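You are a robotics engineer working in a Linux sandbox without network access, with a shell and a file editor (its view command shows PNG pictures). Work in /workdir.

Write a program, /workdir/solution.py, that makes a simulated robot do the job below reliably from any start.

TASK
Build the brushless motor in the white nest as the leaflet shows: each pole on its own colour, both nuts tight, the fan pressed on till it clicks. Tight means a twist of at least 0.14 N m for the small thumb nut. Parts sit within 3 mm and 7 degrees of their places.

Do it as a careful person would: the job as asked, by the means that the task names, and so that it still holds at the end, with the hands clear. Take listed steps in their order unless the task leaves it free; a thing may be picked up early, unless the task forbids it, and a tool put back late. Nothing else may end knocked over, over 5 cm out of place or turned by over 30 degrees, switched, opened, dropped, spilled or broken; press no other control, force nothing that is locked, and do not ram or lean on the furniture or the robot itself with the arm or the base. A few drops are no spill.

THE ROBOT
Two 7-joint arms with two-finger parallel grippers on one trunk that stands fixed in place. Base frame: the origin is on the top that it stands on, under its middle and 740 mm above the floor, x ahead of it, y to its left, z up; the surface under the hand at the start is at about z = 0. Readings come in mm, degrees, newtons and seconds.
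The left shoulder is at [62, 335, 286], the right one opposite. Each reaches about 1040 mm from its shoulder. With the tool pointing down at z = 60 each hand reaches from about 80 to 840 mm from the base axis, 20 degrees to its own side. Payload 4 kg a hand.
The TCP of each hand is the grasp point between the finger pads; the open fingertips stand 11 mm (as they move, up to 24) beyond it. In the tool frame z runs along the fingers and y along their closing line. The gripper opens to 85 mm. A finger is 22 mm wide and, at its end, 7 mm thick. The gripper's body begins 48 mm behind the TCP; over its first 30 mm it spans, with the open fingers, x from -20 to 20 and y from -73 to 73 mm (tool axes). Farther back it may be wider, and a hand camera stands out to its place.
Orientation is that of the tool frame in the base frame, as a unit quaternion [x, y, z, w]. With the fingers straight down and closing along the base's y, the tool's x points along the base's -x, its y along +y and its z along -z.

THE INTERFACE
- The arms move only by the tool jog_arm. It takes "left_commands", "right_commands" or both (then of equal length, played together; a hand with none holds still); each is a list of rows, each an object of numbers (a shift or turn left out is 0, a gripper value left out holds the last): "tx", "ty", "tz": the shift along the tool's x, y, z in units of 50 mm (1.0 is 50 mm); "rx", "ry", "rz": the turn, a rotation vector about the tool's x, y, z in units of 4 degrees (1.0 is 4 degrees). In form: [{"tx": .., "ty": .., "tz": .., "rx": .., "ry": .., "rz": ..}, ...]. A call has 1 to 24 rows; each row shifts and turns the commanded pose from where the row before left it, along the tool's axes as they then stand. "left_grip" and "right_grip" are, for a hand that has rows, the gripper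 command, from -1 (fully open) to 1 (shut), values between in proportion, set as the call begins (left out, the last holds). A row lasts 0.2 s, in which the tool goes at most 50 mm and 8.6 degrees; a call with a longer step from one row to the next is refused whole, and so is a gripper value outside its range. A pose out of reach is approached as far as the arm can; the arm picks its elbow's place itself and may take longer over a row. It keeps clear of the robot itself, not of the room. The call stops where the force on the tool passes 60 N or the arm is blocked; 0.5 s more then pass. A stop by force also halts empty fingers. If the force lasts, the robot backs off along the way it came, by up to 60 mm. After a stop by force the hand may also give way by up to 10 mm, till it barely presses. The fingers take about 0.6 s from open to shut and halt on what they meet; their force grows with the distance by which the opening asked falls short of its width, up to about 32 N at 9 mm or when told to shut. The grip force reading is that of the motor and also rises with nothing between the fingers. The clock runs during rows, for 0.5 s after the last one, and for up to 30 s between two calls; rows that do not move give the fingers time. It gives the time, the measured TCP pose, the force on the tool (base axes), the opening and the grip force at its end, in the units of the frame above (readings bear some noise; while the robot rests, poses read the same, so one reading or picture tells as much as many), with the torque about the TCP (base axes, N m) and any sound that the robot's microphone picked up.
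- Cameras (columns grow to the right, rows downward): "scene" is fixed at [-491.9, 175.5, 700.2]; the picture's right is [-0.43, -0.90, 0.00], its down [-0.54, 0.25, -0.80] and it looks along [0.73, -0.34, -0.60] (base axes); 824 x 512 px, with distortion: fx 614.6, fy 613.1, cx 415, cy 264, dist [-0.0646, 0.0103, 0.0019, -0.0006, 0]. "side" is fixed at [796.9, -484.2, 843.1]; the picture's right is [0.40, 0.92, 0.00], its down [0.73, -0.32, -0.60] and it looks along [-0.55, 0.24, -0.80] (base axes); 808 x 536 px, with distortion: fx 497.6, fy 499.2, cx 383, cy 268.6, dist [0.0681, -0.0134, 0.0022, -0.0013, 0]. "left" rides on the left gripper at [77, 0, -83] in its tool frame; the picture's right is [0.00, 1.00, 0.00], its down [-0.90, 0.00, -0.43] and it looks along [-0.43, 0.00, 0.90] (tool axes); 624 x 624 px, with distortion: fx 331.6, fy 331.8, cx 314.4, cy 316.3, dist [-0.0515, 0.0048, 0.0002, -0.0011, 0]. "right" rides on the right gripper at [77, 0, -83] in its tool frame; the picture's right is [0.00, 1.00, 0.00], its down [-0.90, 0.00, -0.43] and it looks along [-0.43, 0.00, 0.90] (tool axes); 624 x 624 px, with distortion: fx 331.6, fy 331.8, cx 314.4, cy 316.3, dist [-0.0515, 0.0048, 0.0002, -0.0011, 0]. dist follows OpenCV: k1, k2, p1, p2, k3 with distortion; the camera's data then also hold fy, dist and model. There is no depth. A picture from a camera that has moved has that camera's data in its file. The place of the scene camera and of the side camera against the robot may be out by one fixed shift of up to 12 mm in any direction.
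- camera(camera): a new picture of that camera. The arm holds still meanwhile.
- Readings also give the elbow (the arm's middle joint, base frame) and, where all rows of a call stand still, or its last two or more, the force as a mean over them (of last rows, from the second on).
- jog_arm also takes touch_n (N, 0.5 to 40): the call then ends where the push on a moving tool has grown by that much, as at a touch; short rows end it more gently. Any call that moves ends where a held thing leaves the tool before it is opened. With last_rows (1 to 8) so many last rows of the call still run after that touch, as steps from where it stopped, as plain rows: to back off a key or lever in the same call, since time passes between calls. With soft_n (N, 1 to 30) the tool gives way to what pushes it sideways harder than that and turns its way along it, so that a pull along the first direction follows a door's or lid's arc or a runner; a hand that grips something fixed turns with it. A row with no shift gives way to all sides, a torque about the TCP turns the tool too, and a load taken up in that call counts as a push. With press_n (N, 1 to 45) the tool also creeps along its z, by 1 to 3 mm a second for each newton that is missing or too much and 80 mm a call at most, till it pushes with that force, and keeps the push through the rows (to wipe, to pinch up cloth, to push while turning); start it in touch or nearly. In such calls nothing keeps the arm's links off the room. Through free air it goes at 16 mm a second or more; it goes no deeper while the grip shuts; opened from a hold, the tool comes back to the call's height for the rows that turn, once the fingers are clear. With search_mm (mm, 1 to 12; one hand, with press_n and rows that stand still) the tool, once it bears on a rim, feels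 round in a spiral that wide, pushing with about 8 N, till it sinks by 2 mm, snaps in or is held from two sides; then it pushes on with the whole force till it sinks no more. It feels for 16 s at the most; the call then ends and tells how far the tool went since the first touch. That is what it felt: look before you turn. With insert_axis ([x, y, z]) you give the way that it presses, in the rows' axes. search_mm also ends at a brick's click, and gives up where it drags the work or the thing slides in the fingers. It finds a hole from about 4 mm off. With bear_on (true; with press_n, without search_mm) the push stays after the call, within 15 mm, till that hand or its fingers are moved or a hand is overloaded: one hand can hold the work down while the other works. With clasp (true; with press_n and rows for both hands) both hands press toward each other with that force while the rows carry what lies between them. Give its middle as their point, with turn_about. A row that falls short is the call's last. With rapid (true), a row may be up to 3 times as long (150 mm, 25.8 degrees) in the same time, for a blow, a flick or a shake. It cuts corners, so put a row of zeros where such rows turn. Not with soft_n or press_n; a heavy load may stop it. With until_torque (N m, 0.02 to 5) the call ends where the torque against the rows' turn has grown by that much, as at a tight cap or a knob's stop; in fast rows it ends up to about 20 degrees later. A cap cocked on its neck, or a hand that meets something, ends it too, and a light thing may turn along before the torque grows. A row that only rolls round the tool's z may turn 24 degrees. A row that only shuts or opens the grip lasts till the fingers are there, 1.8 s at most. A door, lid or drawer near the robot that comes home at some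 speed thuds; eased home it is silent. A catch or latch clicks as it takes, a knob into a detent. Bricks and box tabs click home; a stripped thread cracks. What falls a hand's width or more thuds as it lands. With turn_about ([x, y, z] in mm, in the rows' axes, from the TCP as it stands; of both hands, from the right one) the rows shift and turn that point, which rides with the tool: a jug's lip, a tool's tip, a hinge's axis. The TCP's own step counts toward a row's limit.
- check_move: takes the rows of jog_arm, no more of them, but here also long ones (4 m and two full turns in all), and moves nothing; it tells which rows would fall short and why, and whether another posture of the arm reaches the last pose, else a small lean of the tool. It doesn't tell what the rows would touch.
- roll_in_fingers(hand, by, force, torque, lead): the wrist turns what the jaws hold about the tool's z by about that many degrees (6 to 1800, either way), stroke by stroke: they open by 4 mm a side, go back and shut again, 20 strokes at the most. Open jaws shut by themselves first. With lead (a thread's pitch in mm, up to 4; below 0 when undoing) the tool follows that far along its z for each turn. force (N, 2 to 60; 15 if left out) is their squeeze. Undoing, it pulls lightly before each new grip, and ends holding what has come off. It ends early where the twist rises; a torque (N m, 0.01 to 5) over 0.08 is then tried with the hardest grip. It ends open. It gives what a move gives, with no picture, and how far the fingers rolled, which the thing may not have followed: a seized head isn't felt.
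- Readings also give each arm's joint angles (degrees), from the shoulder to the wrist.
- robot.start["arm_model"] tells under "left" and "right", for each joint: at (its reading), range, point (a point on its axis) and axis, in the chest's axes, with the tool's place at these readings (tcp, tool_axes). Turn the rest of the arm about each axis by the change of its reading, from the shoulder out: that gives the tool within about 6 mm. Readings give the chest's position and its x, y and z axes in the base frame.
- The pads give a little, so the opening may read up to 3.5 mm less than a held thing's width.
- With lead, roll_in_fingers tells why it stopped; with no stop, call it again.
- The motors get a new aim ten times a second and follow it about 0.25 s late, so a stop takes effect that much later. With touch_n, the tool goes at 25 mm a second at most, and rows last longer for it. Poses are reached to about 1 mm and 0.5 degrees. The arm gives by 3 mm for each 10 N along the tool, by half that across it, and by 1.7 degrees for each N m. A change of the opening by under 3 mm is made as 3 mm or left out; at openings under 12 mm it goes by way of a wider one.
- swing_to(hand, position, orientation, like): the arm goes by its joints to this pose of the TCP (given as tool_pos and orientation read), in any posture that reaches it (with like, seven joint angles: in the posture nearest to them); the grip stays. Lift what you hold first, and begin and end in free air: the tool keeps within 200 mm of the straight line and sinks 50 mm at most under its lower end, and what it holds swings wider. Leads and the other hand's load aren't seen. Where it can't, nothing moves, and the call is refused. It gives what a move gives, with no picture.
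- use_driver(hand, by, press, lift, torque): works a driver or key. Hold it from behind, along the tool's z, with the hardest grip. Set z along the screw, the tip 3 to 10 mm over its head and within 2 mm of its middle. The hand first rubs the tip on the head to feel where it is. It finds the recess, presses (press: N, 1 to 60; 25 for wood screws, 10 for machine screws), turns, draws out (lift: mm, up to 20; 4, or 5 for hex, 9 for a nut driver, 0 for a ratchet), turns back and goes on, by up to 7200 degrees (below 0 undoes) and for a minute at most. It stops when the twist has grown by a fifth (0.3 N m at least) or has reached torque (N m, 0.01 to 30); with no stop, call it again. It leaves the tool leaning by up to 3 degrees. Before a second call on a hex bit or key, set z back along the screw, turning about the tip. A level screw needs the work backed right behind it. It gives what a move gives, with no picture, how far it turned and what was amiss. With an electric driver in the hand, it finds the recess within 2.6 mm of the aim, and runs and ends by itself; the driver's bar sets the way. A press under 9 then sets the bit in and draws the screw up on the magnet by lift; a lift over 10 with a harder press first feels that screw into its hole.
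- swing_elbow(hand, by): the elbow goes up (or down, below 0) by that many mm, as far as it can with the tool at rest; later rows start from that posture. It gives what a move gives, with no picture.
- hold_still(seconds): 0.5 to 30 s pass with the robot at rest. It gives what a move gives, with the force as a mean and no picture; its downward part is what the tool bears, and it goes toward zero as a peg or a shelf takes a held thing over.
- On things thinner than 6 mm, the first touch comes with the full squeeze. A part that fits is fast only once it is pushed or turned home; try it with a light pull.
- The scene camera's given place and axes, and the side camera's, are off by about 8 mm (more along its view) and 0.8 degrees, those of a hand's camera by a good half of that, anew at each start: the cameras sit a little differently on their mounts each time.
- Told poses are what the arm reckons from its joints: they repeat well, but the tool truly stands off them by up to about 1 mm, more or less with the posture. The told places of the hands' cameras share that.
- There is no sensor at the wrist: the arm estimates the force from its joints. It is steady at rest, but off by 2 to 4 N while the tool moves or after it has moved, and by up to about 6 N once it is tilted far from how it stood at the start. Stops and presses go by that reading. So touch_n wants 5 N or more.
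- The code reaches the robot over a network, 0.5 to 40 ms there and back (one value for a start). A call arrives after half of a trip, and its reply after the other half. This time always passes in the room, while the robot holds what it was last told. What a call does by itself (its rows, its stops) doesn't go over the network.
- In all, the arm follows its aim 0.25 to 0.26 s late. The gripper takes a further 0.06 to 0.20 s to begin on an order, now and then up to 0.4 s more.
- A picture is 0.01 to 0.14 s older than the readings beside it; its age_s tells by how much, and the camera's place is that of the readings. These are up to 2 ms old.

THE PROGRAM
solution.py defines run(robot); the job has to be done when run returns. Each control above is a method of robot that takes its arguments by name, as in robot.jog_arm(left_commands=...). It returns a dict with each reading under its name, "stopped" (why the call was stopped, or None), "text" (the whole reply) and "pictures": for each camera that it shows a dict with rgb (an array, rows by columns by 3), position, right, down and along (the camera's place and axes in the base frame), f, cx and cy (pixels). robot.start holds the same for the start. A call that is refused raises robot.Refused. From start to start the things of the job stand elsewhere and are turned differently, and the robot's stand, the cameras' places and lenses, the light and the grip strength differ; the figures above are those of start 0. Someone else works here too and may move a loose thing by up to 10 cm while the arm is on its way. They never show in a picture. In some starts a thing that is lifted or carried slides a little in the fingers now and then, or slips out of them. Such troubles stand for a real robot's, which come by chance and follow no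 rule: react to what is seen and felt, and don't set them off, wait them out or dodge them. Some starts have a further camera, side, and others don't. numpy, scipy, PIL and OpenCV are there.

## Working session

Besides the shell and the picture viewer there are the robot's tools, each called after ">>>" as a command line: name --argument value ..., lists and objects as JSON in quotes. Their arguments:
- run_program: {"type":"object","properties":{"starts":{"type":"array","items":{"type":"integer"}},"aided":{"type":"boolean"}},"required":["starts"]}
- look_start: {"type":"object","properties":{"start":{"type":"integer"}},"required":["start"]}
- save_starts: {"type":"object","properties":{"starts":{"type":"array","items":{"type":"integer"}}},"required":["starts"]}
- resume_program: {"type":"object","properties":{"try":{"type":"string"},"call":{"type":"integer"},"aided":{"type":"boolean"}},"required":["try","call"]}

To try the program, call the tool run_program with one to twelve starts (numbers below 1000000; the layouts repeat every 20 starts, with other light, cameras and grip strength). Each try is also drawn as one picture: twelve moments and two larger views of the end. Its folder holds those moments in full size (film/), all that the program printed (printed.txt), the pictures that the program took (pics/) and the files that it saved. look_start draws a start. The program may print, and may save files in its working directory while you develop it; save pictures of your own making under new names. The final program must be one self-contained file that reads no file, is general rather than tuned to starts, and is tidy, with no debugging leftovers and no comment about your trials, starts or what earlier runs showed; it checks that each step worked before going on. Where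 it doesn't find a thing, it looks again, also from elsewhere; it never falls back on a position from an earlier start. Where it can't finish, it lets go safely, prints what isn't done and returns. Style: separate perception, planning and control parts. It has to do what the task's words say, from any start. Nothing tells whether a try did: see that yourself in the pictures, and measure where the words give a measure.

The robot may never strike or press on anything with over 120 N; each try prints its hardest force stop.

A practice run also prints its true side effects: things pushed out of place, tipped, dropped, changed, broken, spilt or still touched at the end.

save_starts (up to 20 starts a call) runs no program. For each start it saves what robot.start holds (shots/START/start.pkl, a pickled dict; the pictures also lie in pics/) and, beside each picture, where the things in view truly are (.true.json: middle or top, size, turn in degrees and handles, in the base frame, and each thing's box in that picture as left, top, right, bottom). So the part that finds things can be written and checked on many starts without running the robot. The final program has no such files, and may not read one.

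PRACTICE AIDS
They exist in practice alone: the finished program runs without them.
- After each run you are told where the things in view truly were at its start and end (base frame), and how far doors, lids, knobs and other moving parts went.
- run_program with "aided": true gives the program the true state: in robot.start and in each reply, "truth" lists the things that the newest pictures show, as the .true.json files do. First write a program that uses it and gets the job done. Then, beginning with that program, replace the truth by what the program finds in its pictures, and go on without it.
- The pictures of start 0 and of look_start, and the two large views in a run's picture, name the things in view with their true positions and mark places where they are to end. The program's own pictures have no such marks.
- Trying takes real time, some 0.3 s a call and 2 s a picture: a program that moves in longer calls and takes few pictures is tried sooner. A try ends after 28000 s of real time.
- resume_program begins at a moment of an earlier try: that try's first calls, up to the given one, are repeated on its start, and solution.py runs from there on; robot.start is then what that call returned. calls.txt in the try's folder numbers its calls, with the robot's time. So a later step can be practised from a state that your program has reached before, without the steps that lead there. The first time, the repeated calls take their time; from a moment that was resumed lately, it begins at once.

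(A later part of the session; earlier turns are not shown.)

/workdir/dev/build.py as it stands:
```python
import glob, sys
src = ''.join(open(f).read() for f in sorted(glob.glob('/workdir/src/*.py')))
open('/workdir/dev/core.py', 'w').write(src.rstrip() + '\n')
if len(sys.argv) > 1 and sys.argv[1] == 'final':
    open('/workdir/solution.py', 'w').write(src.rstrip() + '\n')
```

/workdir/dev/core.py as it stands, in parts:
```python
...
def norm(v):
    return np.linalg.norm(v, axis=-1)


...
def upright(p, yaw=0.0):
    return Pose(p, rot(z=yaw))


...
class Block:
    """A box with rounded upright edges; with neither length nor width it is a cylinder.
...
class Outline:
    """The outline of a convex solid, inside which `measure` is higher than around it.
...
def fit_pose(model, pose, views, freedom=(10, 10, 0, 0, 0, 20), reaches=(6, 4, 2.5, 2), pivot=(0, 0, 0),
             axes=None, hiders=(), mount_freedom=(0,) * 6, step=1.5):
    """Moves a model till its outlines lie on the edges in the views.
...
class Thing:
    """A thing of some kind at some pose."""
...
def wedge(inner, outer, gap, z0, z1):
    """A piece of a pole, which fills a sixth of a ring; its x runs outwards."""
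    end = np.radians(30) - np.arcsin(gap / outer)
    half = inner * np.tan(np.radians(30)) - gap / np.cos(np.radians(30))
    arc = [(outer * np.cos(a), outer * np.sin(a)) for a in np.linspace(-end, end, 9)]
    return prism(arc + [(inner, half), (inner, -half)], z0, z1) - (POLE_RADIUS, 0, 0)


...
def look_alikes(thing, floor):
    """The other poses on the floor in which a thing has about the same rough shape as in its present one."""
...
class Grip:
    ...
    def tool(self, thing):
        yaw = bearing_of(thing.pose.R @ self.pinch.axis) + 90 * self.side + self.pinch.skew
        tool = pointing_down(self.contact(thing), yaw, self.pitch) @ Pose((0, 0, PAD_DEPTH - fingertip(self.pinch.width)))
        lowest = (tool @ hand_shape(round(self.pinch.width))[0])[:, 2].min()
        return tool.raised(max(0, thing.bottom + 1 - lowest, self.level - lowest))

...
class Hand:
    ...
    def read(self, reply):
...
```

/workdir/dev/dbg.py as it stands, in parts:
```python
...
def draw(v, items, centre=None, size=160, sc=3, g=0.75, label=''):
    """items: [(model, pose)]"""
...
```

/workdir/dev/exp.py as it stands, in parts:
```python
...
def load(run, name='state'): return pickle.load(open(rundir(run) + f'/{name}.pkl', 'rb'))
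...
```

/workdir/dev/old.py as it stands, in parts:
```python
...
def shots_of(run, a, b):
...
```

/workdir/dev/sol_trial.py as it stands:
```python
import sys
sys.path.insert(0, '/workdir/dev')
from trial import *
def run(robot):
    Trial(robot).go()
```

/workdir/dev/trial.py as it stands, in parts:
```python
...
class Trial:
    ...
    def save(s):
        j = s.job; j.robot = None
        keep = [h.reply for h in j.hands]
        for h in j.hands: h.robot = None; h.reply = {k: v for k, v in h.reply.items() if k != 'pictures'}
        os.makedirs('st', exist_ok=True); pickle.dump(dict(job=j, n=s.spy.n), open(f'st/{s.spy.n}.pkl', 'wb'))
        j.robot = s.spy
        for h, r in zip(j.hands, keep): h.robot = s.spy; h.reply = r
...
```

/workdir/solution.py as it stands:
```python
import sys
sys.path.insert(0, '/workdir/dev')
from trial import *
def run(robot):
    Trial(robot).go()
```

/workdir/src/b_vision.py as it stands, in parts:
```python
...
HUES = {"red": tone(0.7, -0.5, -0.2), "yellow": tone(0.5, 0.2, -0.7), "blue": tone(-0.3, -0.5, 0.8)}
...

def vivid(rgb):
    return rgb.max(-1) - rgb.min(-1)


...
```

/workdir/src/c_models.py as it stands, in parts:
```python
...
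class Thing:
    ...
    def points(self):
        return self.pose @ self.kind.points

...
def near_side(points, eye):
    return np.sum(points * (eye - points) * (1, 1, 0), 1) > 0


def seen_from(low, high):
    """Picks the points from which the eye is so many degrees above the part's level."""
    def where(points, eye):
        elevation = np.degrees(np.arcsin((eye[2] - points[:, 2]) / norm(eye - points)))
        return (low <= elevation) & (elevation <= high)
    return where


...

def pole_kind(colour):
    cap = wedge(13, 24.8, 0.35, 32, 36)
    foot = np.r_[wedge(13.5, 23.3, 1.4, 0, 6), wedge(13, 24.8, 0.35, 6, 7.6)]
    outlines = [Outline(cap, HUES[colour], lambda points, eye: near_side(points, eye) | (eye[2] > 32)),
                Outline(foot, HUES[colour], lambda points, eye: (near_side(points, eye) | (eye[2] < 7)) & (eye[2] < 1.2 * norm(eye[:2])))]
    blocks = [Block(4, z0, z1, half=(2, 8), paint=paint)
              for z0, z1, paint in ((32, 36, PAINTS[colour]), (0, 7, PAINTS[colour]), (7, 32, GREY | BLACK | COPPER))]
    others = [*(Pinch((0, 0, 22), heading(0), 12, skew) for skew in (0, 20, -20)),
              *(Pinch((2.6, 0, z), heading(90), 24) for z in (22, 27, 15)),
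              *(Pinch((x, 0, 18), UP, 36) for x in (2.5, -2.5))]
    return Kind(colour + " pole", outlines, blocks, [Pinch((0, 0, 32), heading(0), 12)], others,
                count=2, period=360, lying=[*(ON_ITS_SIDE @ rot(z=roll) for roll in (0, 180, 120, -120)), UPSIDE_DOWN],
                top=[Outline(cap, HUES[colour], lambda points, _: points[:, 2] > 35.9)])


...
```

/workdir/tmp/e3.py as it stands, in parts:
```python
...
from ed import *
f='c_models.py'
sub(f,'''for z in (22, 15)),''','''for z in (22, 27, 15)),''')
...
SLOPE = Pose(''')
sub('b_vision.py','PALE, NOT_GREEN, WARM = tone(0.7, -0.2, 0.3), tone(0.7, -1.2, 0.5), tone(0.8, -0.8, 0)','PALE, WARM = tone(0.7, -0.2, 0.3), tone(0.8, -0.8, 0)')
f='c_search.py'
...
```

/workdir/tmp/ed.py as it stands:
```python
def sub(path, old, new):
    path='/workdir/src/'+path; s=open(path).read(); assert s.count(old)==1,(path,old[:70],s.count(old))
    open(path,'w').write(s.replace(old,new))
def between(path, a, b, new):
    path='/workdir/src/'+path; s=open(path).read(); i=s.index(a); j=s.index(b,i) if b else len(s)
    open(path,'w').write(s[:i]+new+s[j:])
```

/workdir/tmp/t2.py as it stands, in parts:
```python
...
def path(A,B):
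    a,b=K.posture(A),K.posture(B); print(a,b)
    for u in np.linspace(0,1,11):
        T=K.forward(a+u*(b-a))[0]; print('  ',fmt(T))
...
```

View /workdir/tmp/a.png

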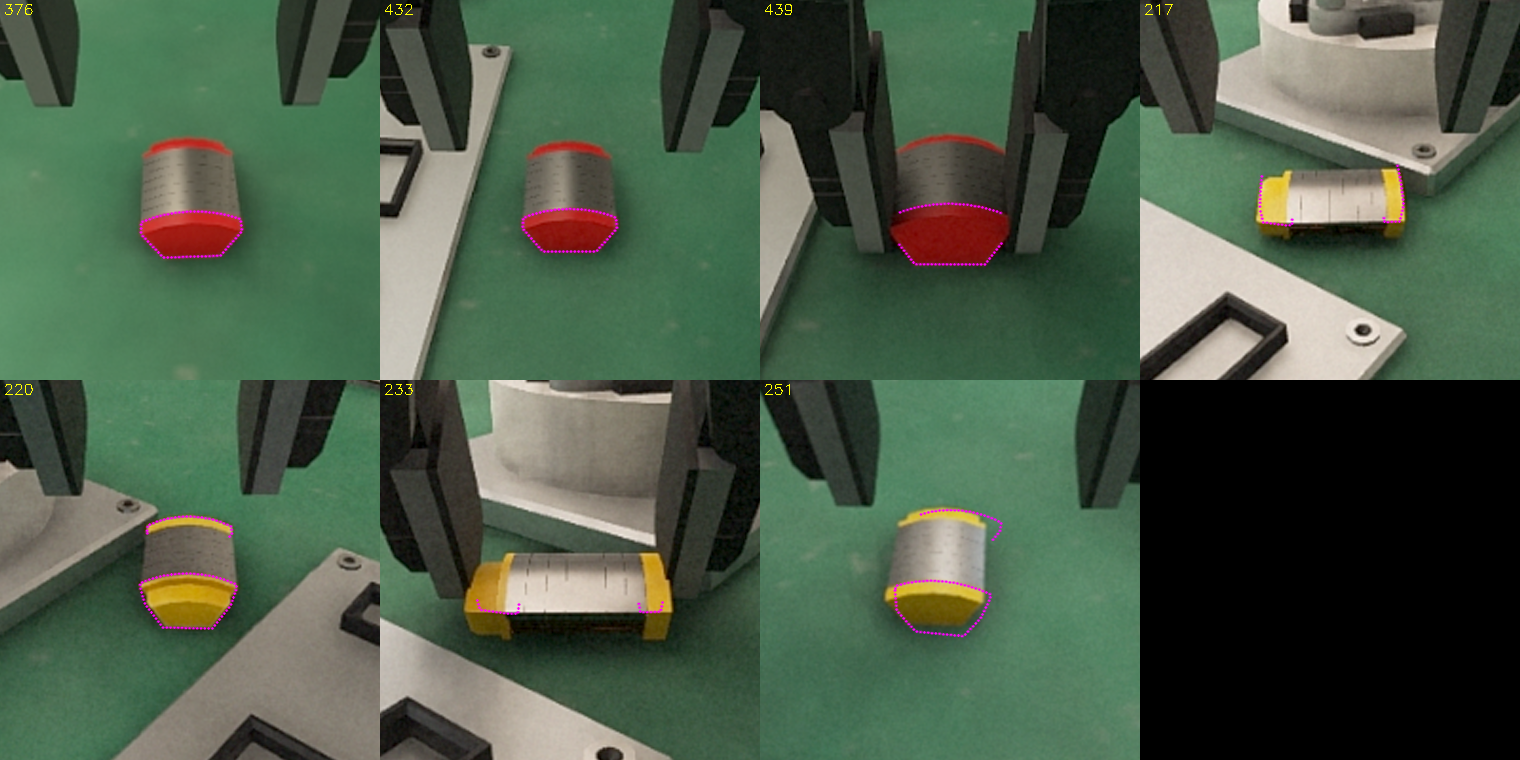

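```bash
cd /workdir && cat > tmp/y8.py <<'EOF'
import sys; sys.path.insert(0,'/workdir/tmp')
from why import *
from old import *
D=[]
for d in sorted(glob.glob('/workdir/runs/04[02]_*')):
    run=os.path.basename(d); L=pickle.load(open(d+'/light.pkl','rb')); seen=set()
    for f in L['fits']:
        if 'pole' in f['name'] and 45<f['start'].tilt<135 and f['n'] not in seen and f['start'].p[2]<30:
            seen.add(f['n']); v=shots_of(run,f['n'],f['n'])[0]; k=ALL[f['name']]; th=Thing(k,f['start'])
            t=min((t for t in v.truth if f['name'].split()[0] in t['name']),key=lambda t:norm(np.array(t['centre'])-th.middle),default=None)
            if t and 45<t['tilt']<135: D.append((run[-3:],f['n'],f['who'],f['name'],v,f['start'],f['hiders'],np.array(t['centre'],float)))
pickle.dump(D,open('/workdir/tmp/lying.pkl','wb')); print(len(D))
EOF
python3 tmp/y8.py; cat > tmp/y9.py <<'EOF'
import sys; sys.path.insert(0,'/workdir/tmp')
from why import *
D=pickle.load(open('/workdir/tmp/lying.pkl','rb'))
def off_green(rgb): return np.maximum(rgb[...,0],rgb[...,2])-rgb[...,1]
def not_green(rgb): return 200*(np.maximum(rgb[...,0],rgb[...,2])-rgb[...,1])/(np.abs(rgb[...,1])+20)
body=wedge(13,24.8,.35,7.6,32); long=lambda p,e:np.abs(p[:,2]-19.8)<11
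V={'old':lambda k:k.model,'off':lambda k:k.model+[Outline(body,off_green,long)],'rel':lambda k:k.model+[Outline(body,not_green,long)]}
for run,n,who,name,v,start,hid,c in D:
    k=ALL[name]; out=f'{run} {n} {who[:4]} {name[0]}'
    for tag,m in V.items():
        M=m(k)
        if who=='measure_load': f=fit_pose(M,start,[v],(2,.5,.1,0,0,2),(8,6,4,2.5,2),axes=upright((0,0,0),v.tool.yaw).R); alt=0
        else:
            th=Thing(k,start); fs=[fit_pose(M,p,[v],(6,6,.3,0,0,15),(12,8,5,3,2),18*UP,hiders=hid) for p in (start,*look_alikes(th,th.bottom))]
            me=[q.score**2.5*q.length/(1 if q is fs[0] else 1.05) for q in fs]; f=fs[int(np.argmax(me))]; alt=sorted(me)[-2]/max(me)
            out+=f' #{np.argmax(me)}'
        out+=f' |{tag} e{norm((f.pose@(0,0,18)-c)[:2]):.1f} s{f.score:.2f} l{f.length:.0f} a{alt:.2f}'
    print(out)
EOF
python3 tmp/y9.py
```

```text
43
184 248 fit_ r #0 |old e1.6 s0.91 l122 a0.36 #0 |off e1.7 s0.69 l178 a0.40 #0 |rel e1.7 s0.67 l178 a0.37
184 255 meas r |old e1.3 s0.86 l147 a0.00 |off e1.3 s0.86 l147 a0.00 |rel e1.3 s0.86 l147 a0.00
184 382 fit_ r #0 |old e0.6 s1.00 l123 a0.44 #0 |off e0.7 s0.99 l180 a0.55 #0 |rel e0.7 s1.00 l180 a0.54
184 389 meas r |old e0.4 s1.00 l142 a0.00 |off e0.4 s1.00 l142 a0.00 |rel e0.4 s1.00 l142 a0.00
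184 433 fit_ y #0 |old e1.3 s0.96 l76 a0.77 #0 |off e1.8 s0.52 l162 a0.78 #5 |rel e1.4 s0.60 l168 a0.70
184 440 meas y |old e1.0 s0.00 l16 a0.00 |off e1.1 s0.55 l136 a0.00 |rel e1.0 s0.60 l136 a0.00
184 443 meas y |old e1.5 s0.00 l16 a0.00 |off e1.6 s0.55 l136 a0.00 |rel e1.5 s0.56 l136 a0.00
184 453 fit_ y #0 |old e1.9 s0.99 l105 a0.47 #0 |off e2.0 s0.79 l160 a0.32 #0 |rel e2.2 s0.74 l159 a0.41
184 460 meas y |old e1.5 s0.85 l60 a0.00 |off e1.5 s0.85 l60 a0.00 |rel e1.5 s0.85 l60 a0.00
191 287 fit_ r #0 |old e0.4 s0.90 l152 a0.25 #0 |off e0.4 s0.61 l225 a0.65 #0 |rel e0.4 s0.61 l225 a0.56
191 294 meas r |old e0.6 s0.45 l198 a0.00 |off e0.6 s0.38 l226 a0.00 |rel e0.5 s0.44 l226 a0.00
191 298 meas r |old e1.3 s0.35 l198 a0.00 |off e1.4 s0.31 l228 a0.00 |rel e1.3 s0.30 l226 a0.00
191 313 fit_ r #0 |old e1.3 s0.69 l162 a0.47 #0 |off e1.6 s0.55 l222 a0.58 #0 |rel e1.7 s0.59 l222 a0.46
191 316 fit_ r #0 |old e1.5 s0.74 l160 a0.43 #0 |off e1.5 s0.54 l220 a0.57 #0 |rel e1.8 s0.57 l220 a0.57
191 323 meas r |old e3.3 s0.18 l136 a0.00 |off e3.2 s0.17 l140 a0.00 |rel e3.3 s0.19 l140 a0.00
193 141 fit_ r #1 |old e0.7 s0.90 l123 a0.36 #1 |off e0.8 s0.67 l183 a0.33 #1 |rel e1.0 s0.70 l183 a0.63
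193 144 fit_ r #0 |old e0.9 s0.90 l122 a0.30 #0 |off e1.1 s0.61 l178 a0.42 #0 |rel e1.3 s0.65 l178 a0.60
193 151 meas r |old e2.1 s0.24 l140 a0.00 |off e2.1 s0.24 l140 a0.00 |rel e2.1 s0.24 l140 a0.00
204 221 fit_ r #0 |old e2.1 s0.88 l122 a0.30 #0 |off e2.1 s0.66 l178 a0.40 #0 |rel e2.1 s0.68 l178 a0.34
204 228 meas r |old e0.7 s0.20 l126 a0.00 |off e0.7 s0.20 l126 a0.00 |rel e0.7 s0.20 l126 a0.00
213 145 fit_ r #0 |old e1.3 s0.87 l130 a0.36 #0 |off e1.4 s0.68 l190 a0.33 #0 |rel e1.6 s0.69 l190 a0.53
213 152 meas r |old e0.8 s0.37 l130 a0.00 |off e0.8 s0.36 l130 a0.00 |rel e0.8 s0.36 l130 a0.00
214 363 meas r |old e1.1 s0.74 l195 a0.00 |off e1.1 s0.74 l195 a0.00 |rel e1.1 s0.74 l195 a0.00
214 376 fit_ r #0 |old e0.1 s1.00 l130 a0.40 #0 |off e0.1 s1.00 l192 a0.51 #0 |rel e0.0 s1.00 l192 a0.51
214 432 fit_ r #0 |old e0.4 s1.00 l122 a0.44 #0 |off e0.4 s1.00 l177 a0.58 #0 |rel e0.4 s1.00 l177 a0.58
214 439 meas r |old e1.4 s1.00 l122 a0.00 |off e1.4 s1.00 l122 a0.00 |rel e1.4 s1.00 l122 a0.00
214 494 fit_ y #0 |old e0.8 s1.00 l130 a0.44 #0 |off e0.8 s0.97 l178 a0.52 #0 |rel e0.8 s0.98 l178 a0.50
214 501 meas y |old e0.4 s1.00 l153 a0.00 |off e0.4 s1.00 l153 a0.00 |rel e0.4 s1.00 l153 a0.00
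214 547 fit_ r #0 |old e0.5 s0.68 l166 a0.30 #0 |off e0.5 s0.49 l232 a0.36 #0 |rel e0.8 s0.58 l232 a0.48
214 554 meas r |old e2.6 s0.25 l183 a0.00 |off e2.6 s0.25 l183 a0.00 |rel e2.6 s0.25 l183 a0.00
214 558 meas r |old e2.3 s0.22 l182 a0.00 |off e2.3 s0.22 l182 a0.00 |rel e2.3 s0.22 l182 a0.00
214 569 fit_ r #0 |old e2.5 s0.95 l120 a0.21 #0 |off e2.6 s0.74 l176 a0.21 #0 |rel e2.5 s0.72 l176 a0.27
214 572 fit_ r #0 |old e2.4 s0.90 l122 a0.27 #0 |off e2.4 s0.66 l178 a0.33 #0 |rel e2.5 s0.65 l178 a0.34
214 579 meas r |old e0.5 s0.20 l128 a0.00 |off e0.5 s0.20 l128 a0.00 |rel e0.5 s0.20 l128 a0.00
217 217 fit_ y #0 |old e6.3 s0.58 l86 a0.93 #2 |off e0.2 s0.52 l189 a0.88 #0 |rel e0.8 s0.84 l176 a0.53
217 220 fit_ y #0 |old e0.3 s0.84 l189 a0.38 #0 |off e0.3 s0.82 l238 a0.56 #0 |rel e0.5 s0.80 l237 a0.61
217 223 fit_ y #0 |old e6.1 s0.62 l87 a0.99 #0 |off e0.7 s0.78 l178 a0.59 #0 |rel e0.9 s0.86 l177 a0.69
217 226 fit_ y #0 |old e6.1 s0.61 l88 a0.98 #0 |off e1.5 s0.78 l182 a0.59 #0 |rel e1.5 s0.93 l182 a0.50
217 233 meas y |old e10.0 s0.57 l56 a0.00 |off e9.9 s0.51 l170 a0.00 |rel e9.3 s0.45 l170 a0.00
217 237 meas y |old e9.9 s0.50 l57 a0.00 |off e9.9 s0.51 l170 a0.00 |rel e9.4 s0.43 l170 a0.00
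217 251 fit_ y #3 |old e4.6 s0.39 l184 a0.63 #1 |off e2.7 s0.31 l225 a0.51 #1 |rel e2.8 s0.27 l225 a0.98
217 302 fit_ y #0 |old e0.8 s0.70 l190 a0.67 #0 |off e0.8 s0.76 l254 a0.75 #0 |rel e0.9 s0.78 l252 a0.73
217 309 meas y |old e0.6 s1.00 l154 a0.00 |off e0.6 s1.00 l154 a0.00 |rel e0.6 s1.00 l154 a0.00
```

```bash
cd /workdir && python3 - <<'EOF'
import sys; sys.path.insert(0,'/workdir/tmp')
from ed import *
sub('b_vision.py','''def vivid(rgb):''','''def not_green(rgb):
    return 200 * (np.maximum(rgb[..., 0], rgb[..., 2]) - rgb[..., 1]) / (np.abs(rgb[..., 1]) + 20)


def vivid(rgb):''')
between('c_models.py','''def pole_kind(colour):''','''    blocks = [Block(4, z0, z1, half=(2, 8)''','''def pole_kind(colour):
    def cap_shows(points, eye):
        return near_side(points, eye) | (eye[2] > 32)

    def foot_shows(points, eye):
        return (near_side(points, eye) | (eye[2] < 7)) & (eye[2] < 1.2 * norm(eye[:2]))

    def long_edge(points, eye):
        return (np.abs(points[:, 2] - 19.8) < 11) & seen_from(-30, 30)(points, eye)

    cap, body = wedge(13, 24.8, 0.35, 32, 36), wedge(13, 24.8, 0.35, 7.6, 32)
    foot = np.r_[wedge(13.5, 23.3, 1.4, 0, 6), wedge(13, 24.8, 0.35, 6, 7.6)]
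    outlines = [Outline(cap, HUES[colour], cap_shows), Outline(foot, HUES[colour], foot_shows)]
''')
sub('c_models.py','''                top=[Outline(cap, HUES[colour], lambda points, _: points[:, 2] > 35.9)])''','''                top=[Outline(cap, HUES[colour], lambda points, _: points[:, 2] > 35.9)],
                side=[*outlines, Outline(body, not_green, long_edge)])''')
EOF
python3 dev/build.py; sed -i "s/^V={.*/V={'old':lambda k:k.model,'new':lambda k:k.side}/" tmp/y9.py; python3 tmp/y9.py | awk -F'|' '{a=$2; b=$3; sub(/old/,"",a); sub(/new/,"",b); sub(/ #[0-9] $/," ",a); if (a!=b" ") print}' | cut -c1-90; timeout 400 python3 tmp/x8.py 63 64 71 73 74 77 | cut -c1-150
```

```text
184 433 fit_ y #0 |old e1.3 s0.96 l76 a0.77 #5 |new e1.4 s0.60 l168 a0.70
184 440 meas y |old e1.0 s0.00 l16 a0.00 |new e1.0 s0.60 l136 a0.00
184 443 meas y |old e1.5 s0.00 l16 a0.00 |new e1.5 s0.56 l136 a0.00
191 287 fit_ r #0 |old e0.4 s0.90 l152 a0.25 #0 |new e0.4 s0.61 l225 a0.58
217 217 fit_ y #0 |old e6.3 s0.58 l86 a0.93 #0 |new e0.8 s0.84 l176 a0.53
217 223 fit_ y #0 |old e6.1 s0.62 l87 a0.99 #0 |new e0.9 s0.86 l177 a0.69
217 226 fit_ y #0 |old e6.1 s0.61 l88 a0.98 #0 |new e1.5 s0.93 l182 a0.50
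217 233 meas y |old e10.0 s0.57 l56 a0.00 |new e9.3 s0.45 l170 a0.00
217 237 meas y |old e9.9 s0.50 l57 a0.00 |new e9.4 s0.43 l170 a0.00
63 42.7s   red pole[ 0.1  1.4 -2.1]0 [([715.0, 548.0], [136.0, 73.0]), ([715.0, -445.0], [123.0, 73.0])]
64 48.0s   yellow pole[ 1.4 -2.4  0.2]-0 [([715.0, 553.0], [139.0, 73.0]), ([714.0, -448.0], [124.0, 74.0])]
71 58.9s   yellow pole[ 2.5 -0.9  0.3]0 [([716.0, 522.0], [110.0, 72.0]), ([714.0, -444.0], [122.0, 74.0])]
73 56.9s   red pole[-0.4  0.5  0. ]6 [([621.0, 544.0], [136.0, 81.0]), ([642.0, -429.0], [100.0, 136.0])]
74 48.4s   red pole[-3.5  1.3  0.2]-1 red pole[-2.2  1.1  0.2]0 blue pole[-3.8  0.3 -0. ]0 connection ring[-3.1 -0.7 -0.1]0 [([715.0, 550.0], [73.0, 1
77 58.2s   [([680.0, 569.0], [110.0, 71.0]), ([668.0, -388.0], [75.0, 122.0])]
```

```bash
cd /workdir && cat > tmp/y10.py <<'EOF'
import sys; sys.path.insert(0,'/workdir/tmp')
from why import *
D=pickle.load(open('/workdir/tmp/lying.pkl','rb')); ims=[]
for run,n,who,name,v,start,hid,c in D:
    if (run,n) in (('184',433),('191',287)):
        k=ALL[name]; th=Thing(k,start); fs=[fit_pose(k.side,p,[v],(6,6,.3,0,0,15),(12,8,5,3,2),18*UP,hiders=hid) for p in (start,*look_alikes(th,th.bottom))]
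        print([(round(f.score,2),round(f.length),f.pose.R[2,:2].round(1).tolist()) for f in fs])
        for i in (0,5,1): ims.append(draw(v,[(k.side,fs[i].pose)],centre=start@(0,0,18),size=120,sc=3.5,label=f'{n} #{i}'))
save(ims,3)
EOF
python3 tmp/y10.py
```

```text
[(0.51, 164, [0.5, -0.9]), (0.4, 182, [-1.0, 0.0]), (0.29, 170, [-1.0, 0.0]), (0.38, 186, [1.0, 0.0]), (0.31, 186, [1.0, 0.0]), (0.6, 168, [0.5, 0.9]), (0.46, 165, [0.5, 0.9]), (0.43, 165, [0.5, -0.9])]
[(0.61, 225, [-1.0, 0.0]), (0.43, 226, [-1.0, 0.0]), (0.48, 248, [1.0, 0.0]), (0.38, 238, [1.0, 0.0]), (0.33, 212, [0.5, 0.9]), (0.34, 190, [0.5, 0.9]), (0.4, 218, [0.5, -0.9]), (0.27, 196, [0.5, -0.9])]
```

View /workdir/tmp/a.png

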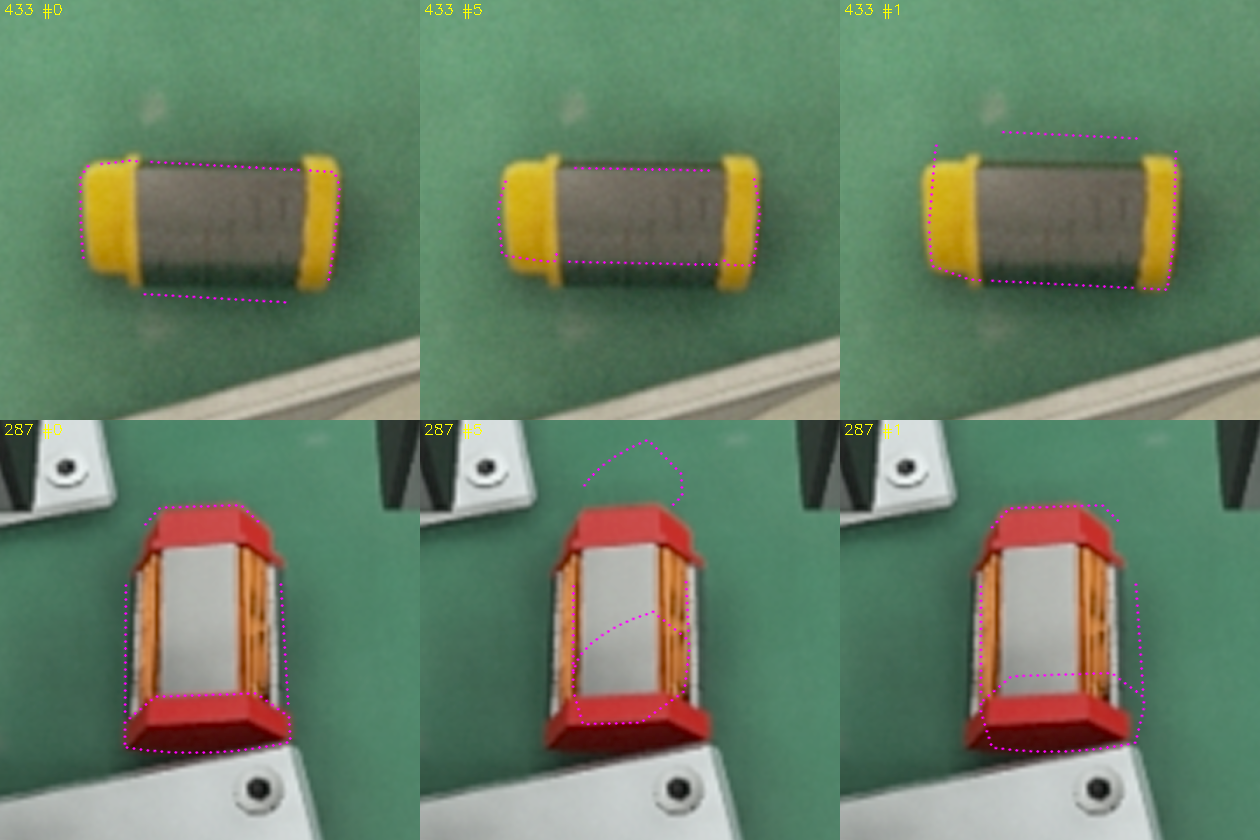

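```bash
cd /workdir && python3 - <<'EOF'
import sys; sys.path.insert(0,'/workdir/tmp')
from ed import *
sub('b_vision.py','''def not_green(rgb):
    return 200 * (np.maximum(rgb[..., 0], rgb[..., 2]) - rgb[..., 1]) / (np.abs(rgb[..., 1]) + 20)


''','')
between('c_models.py','''def pole_kind(colour):''','''    blocks = [Block(4, z0, z1, half=(2, 8)''','''def pole_kind(colour):
    def cap_shows(points, eye):
        return near_side(points, eye) | (eye[2] > 32) | (points[:, 2] > 32.2)

    def foot_shows(points, eye):
        broadside = (eye[2] < 0.5 * norm(eye[:2])) & (points[:, 2] < 7.4)
        return (near_side(points, eye) | (eye[2] < 7) | broadside) & (eye[2] < 1.2 * norm(eye[:2]))

    cap = wedge(13, 24.8, 0.35, 32, 36)
    foot = np.r_[wedge(13.5, 23.3, 1.4, 0, 6), wedge(13, 24.8, 0.35, 6, 7.6)]
    outlines = [Outline(cap, HUES[colour], cap_shows), Outline(foot, HUES[colour], foot_shows)]
''')
sub('c_models.py','''points[:, 2] > 35.9)],
                side=[*outlines, Outline(body, not_green, long_edge)])''','''points[:, 2] > 35.9)])''')
EOF
python3 dev/build.py; python3 - <<'EOF'
s=open('/workdir/tmp/y9.py').read()
s=s.replace("V={'old':lambda k:k.model,'new':lambda k:k.side}","""V={'old':lambda k:[Outline(k.model[0].solid,k.model[0].measure,lambda points, eye: near_side(points, eye) | (eye[2] > 32)),Outline(k.model[1].solid,k.model[0].measure,lambda points, eye: (near_side(points, eye) | (eye[2] < 7)) & (eye[2] < 1.2 * norm(eye[:2])))],'new':lambda k:k.side}""")
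open('/workdir/tmp/y9.py','w').write(s)
EOF
python3 tmp/y9.py | awk -F'|' '{a=$2; b=$3; sub(/old/,"",a); sub(/new/,"",b); sub(/ #[0-9] $/," ",a); if (a!=b" ") print}' | cut -c1-90
```

```text
184 248 fit_ r #0 |old e1.6 s0.91 l122 a0.36 #0 |new e1.6 s0.91 l122 a0.23
184 433 fit_ y #0 |old e1.3 s0.96 l76 a0.77 #0 |new e1.2 s0.78 l117 a0.62
184 440 meas y |old e1.0 s0.00 l16 a0.00 |new e1.0 s0.41 l51 a0.00
184 443 meas y |old e1.5 s0.00 l16 a0.00 |new e1.4 s0.41 l51 a0.00
184 453 fit_ y #0 |old e1.9 s0.99 l105 a0.47 #0 |new e1.9 s0.99 l105 a0.44
191 313 fit_ r #0 |old e1.3 s0.69 l162 a0.47 #0 |new e1.3 s0.69 l162 a0.42
193 141 fit_ r #1 |old e0.7 s0.90 l123 a0.36 #1 |new e0.7 s0.90 l123 a0.24
193 144 fit_ r #0 |old e0.9 s0.90 l122 a0.30 #0 |new e0.9 s0.90 l122 a0.22
204 221 fit_ r #0 |old e2.1 s0.88 l122 a0.30 #0 |new e2.1 s0.88 l122 a0.24
213 145 fit_ r #0 |old e1.3 s0.87 l130 a0.36 #0 |new e1.3 s0.87 l130 a0.26
214 547 fit_ r #0 |old e0.5 s0.68 l166 a0.30 #0 |new e0.7 s0.69 l188 a0.26
214 554 meas r |old e2.6 s0.25 l183 a0.00 |new e2.7 s0.24 l189 a0.00
214 558 meas r |old e2.3 s0.22 l182 a0.00 |new e2.4 s0.23 l186 a0.00
214 569 fit_ r #0 |old e2.5 s0.95 l120 a0.21 #0 |new e2.5 s0.95 l120 a0.23
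214 572 fit_ r #0 |old e2.4 s0.90 l122 a0.27 #0 |new e2.4 s0.90 l122 a0.23
217 217 fit_ y #0 |old e6.3 s0.58 l86 a0.93 #0 |new e0.6 s0.88 l122 a0.49
217 223 fit_ y #0 |old e6.1 s0.62 l87 a0.99 #0 |new e0.7 s0.86 l120 a0.68
217 226 fit_ y #0 |old e6.1 s0.61 l88 a0.98 #0 |new e1.0 s0.89 l128 a0.47
217 233 meas y |old e10.0 s0.57 l56 a0.00 |new e10.0 s0.39 l81 a0.00
217 237 meas y |old e9.9 s0.50 l57 a0.00 |new e9.9 s0.35 l82 a0.00
217 251 fit_ y #3 |old e4.6 s0.39 l184 a0.63 #3 |new e4.4 s0.40 l192 a0.57
```

```bash
cd /workdir && sed -n '/^3[2-5][0-9] /p' runs/042_start201/moves.txt | cut -c1-200 | tail -26; sed -n '/--- 302/,/--- 3[5-9]/p' runs/042_start201/log.txt | cut -c1-140; grep -h "pushed by" runs/042*/log.txt | awk '{printf "%s ", $0} NR%3==0{print ""}' | tr -s ' ' | cut -c1-200
```

```text
332 jog_a r  at [299.2 -50.3 147.9] F [ 1.5 -0.7  0. ] w 10.4 t 533.9  
333 jog_a r  at [299.1 -50.1 146.8] F [ 1.1 -1.1  0.5] w 10.4 t 534.6  
334 jog_a r {'touch_n': 6.0} at [299.2 -50.  142. ] F [0.3 0.6 2.7] w 10.4 t 536.2 stopped in row 5 (right hand): the force on the tool changed by as much as was asked; the  
335 jog_a r  at [299.5 -49.7 142. ] F [-0.5 -0.4  9.5] w 10.4 t 536.9  
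336 jog_a r  at [299.9 -49.4 141.7] F [-0.5 -0.8 16.4] w 10.4 t 537.6  
337 jog_a r  at [300.7 -48.9 141.8] F [-0.3 -0.7 22.6] w 10.4 t 538.3  
338 jog_a r  at [301.1 -48.2 140.1] F [-1.  -1.1 27.1] w 10.4 t 539.0  
339 jog_a r  at [301.2 -48.2 138.1] F [-1.2 -1.4 28.9] w 10.4 t 539.8  
340 jog_a r  at [300.9 -47.8 134.3] F [-1.2 -0.9 29.6] w 10.4 t 540.5  
341 jog_a r  at [301.2 -48.1 131.1] F [-1.1  0.  30. ] w 10.4 t 541.2  
342 jog_a r  at [300.9 -47.9 127.5] F [-0.6 -0.8 29.3] w 10.4 t 541.9  
343 jog_a r  at [301.2 -48.9 124.1] F [-1.1 -0.4 28.6] w 10.4 t 542.6  
344 jog_a r  at [300.7 -48.4 120.3] F [-1.2 -1.2 28.8] w 10.4 t 543.3  
345 jog_a r  at [300.7 -48.7 117.3] F [-1.4 -1.1 32.1] w 10.8 t 544.0  
346 jog_a r  at [300.8 -48.6 117.3] F [-2.2 -2.1 38.1] w 10.8 t 544.7  
347 jog_a r  at [300.8 -47.9 117.5] F [-3.3 -4.1 47.1] w 8.3 t 545.9  
348 jog_a r  at [300.8 -48.1 117.5] F [-3.5 -3.4 49.1] w 8.3 t 546.6  
349 jog_a r  at [300.8 -48.1 117.5] F [-3.9 -3.4 51.4] w 8.3 t 547.3  
350 jog_a r  at [300.8 -48.9 117.4] F [ 0.5 -0.2  0.2] w 10.4 t 548.3 stopped in row 1 (right hand): the held thing left the tool; the commanded pose is now the 
351 jog_a r  at [300.7 -49.1 150.3] F [ 0.8 -0.1 -3.1] w 10.4 t 549.4  
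353 jog_a r {'right_grip': -0.69} at [300.5 -49.2 149.8] F [ 0.9  0.1 -3.2] w 72.0 t 552.1  
354 jog_a r  at [300.6 -49.2 180.2] F [ 1.2  0.2 -2.6] w 72.0 t 553.7  
355 swing r  at [ 462.7 -313.5   60.3] F [ 0.1  0.7 -0.1] w 72.0 t 556.7  
357 jog_a r  at [ 462.6 -313.6   60.4] F [ 0.2  0.7 -0.6] w 72.0 t 557.4  
358 jog_a r {'touch_n': 8} at [ 462.  -313.8   24.8] F [-0.3  1.5  2.2] w 72.0 t 559.3  
359 jog_a r  at [ 462.  -313.8   25. ] F [-0.4  1.5  2.1] w 72.0 t 560.0  
--- 302 t503 bearing r [456. -56.   3.] pitch 0 lev1 w22/38 c3
    306 look bearing: [-0.4  0.2 -0.1] 0deg s0.67 l177 truth-est [0.5 0.3 0.7] dyaw 0 tilt 0
    312 width 21.6
    313 measure_load bearing: [ 0.4 -0.  -0. ] 0.0deg s0.77 l198
    317 measure_load bearing: [ 0.1 -0.  -0.1] -0.0deg s0.88 l198
    317 nest_in nest: [ 0.3  0.2 -0.1] -0.1deg s1.00 l92
    321 feel hit [ 0.5 -0.6 26. ] F[ 1. -0.  1.]
    326 pushed by 2.1 [ 0.5  0.4 23.9] F[1. 0. 1.]
    334 feel hit [299.2 -50.  142. ] F[0. 1. 3.]
  ! 350 jog_a r  at [300.8 -48.9 117.4] F [ 0.5 -0.2  0.2] w 10.4 t 548.3 stopped in row 1 (right hand): the held thing left the tool; the c
    350 pushed by 24.6 [ 1.4  1.4 -0.1] F[ 0. -0.  0.]
    352 check bearing True [-0.1 -0.3 -0.1] 0.2deg s0.85 l178 truth-est [0.6 0.3 0.1] dyaw 0 tilt 3
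--- 352 t549 rear flange r [ 463. -314.    5.] pitch 0 lev1 w56/72 c7
 326 pushed by 2.1 [ 0.5 0.4 23.9] F[1. 0. 1.] 350 pushed by 24.6 [ 1.4 1.4 -0.1] F[ 0. -0. 0.] 602 pushed by 0.8 [ 0.5 -0.3 0.4] F[ 1. -1. 1.] 
 449 pushed by 1.9 [ 0.4 -0.3 24. ] F[ 0. -0. 0.] 472 pushed by 24.4 [ 0.9 -1.7 -0.3] F[-1. 1. 2.] 658 pushed by 1.0 [0.9 0.7 0.2] F[-0. -2. 1.] 
 355 pushed by -0.1 [ 0.6 0.2 24.8] F[ 2. -2. -3.] 379 pushed by 24.8 [ 0.9 1. -0.2] F[3. 0. 1.] 568 pushed by 1.4 [-0. 0.1 -0.2] F[-0. -0. 3.] 
 414 pushed by 2.0 [ 0.5 1.3 23.4] F[ 0. -0. -0.] 438 pushed by 24.1 [ 0. 1.5 -0.1] F[ 0. -1. 2.] 631 pushed by 1.0 [-0.2 0.8 0.3] F[ 2. -1. 0.] 
 714 pushed by 0.1 [ 0.1 -0.6 25.6] F[ 0. -0. 2.] 725 pushed by 1.6 [ 0. 0.3 23.8] F[-0. 0. 2.] 748 pushed by 24.9 [ 0.2 -1. 0. ] F[1. 0. 3.] 
 916 pushed by 1.2 [0.3 0.7 0.4] F[-2. -2. 4.] 475 pushed by 17.1 [ 0.7 -0.8 7.1] F[2. 2. 1.] 493 pushed by 8.3 [1. 0.6 0. ] F[ 1. 2. -0.] 
 653 pushed by 1.0 [ 0.4 -0.9 0.4] F[-1. 3. 0.] 
```

```bash
cd /workdir && python3 dev/build.py && cp dev/sol_trial.py solution.py && rm -rf tmp/src_043 && cp -r src tmp/src_043
```

```text
(no output)
```

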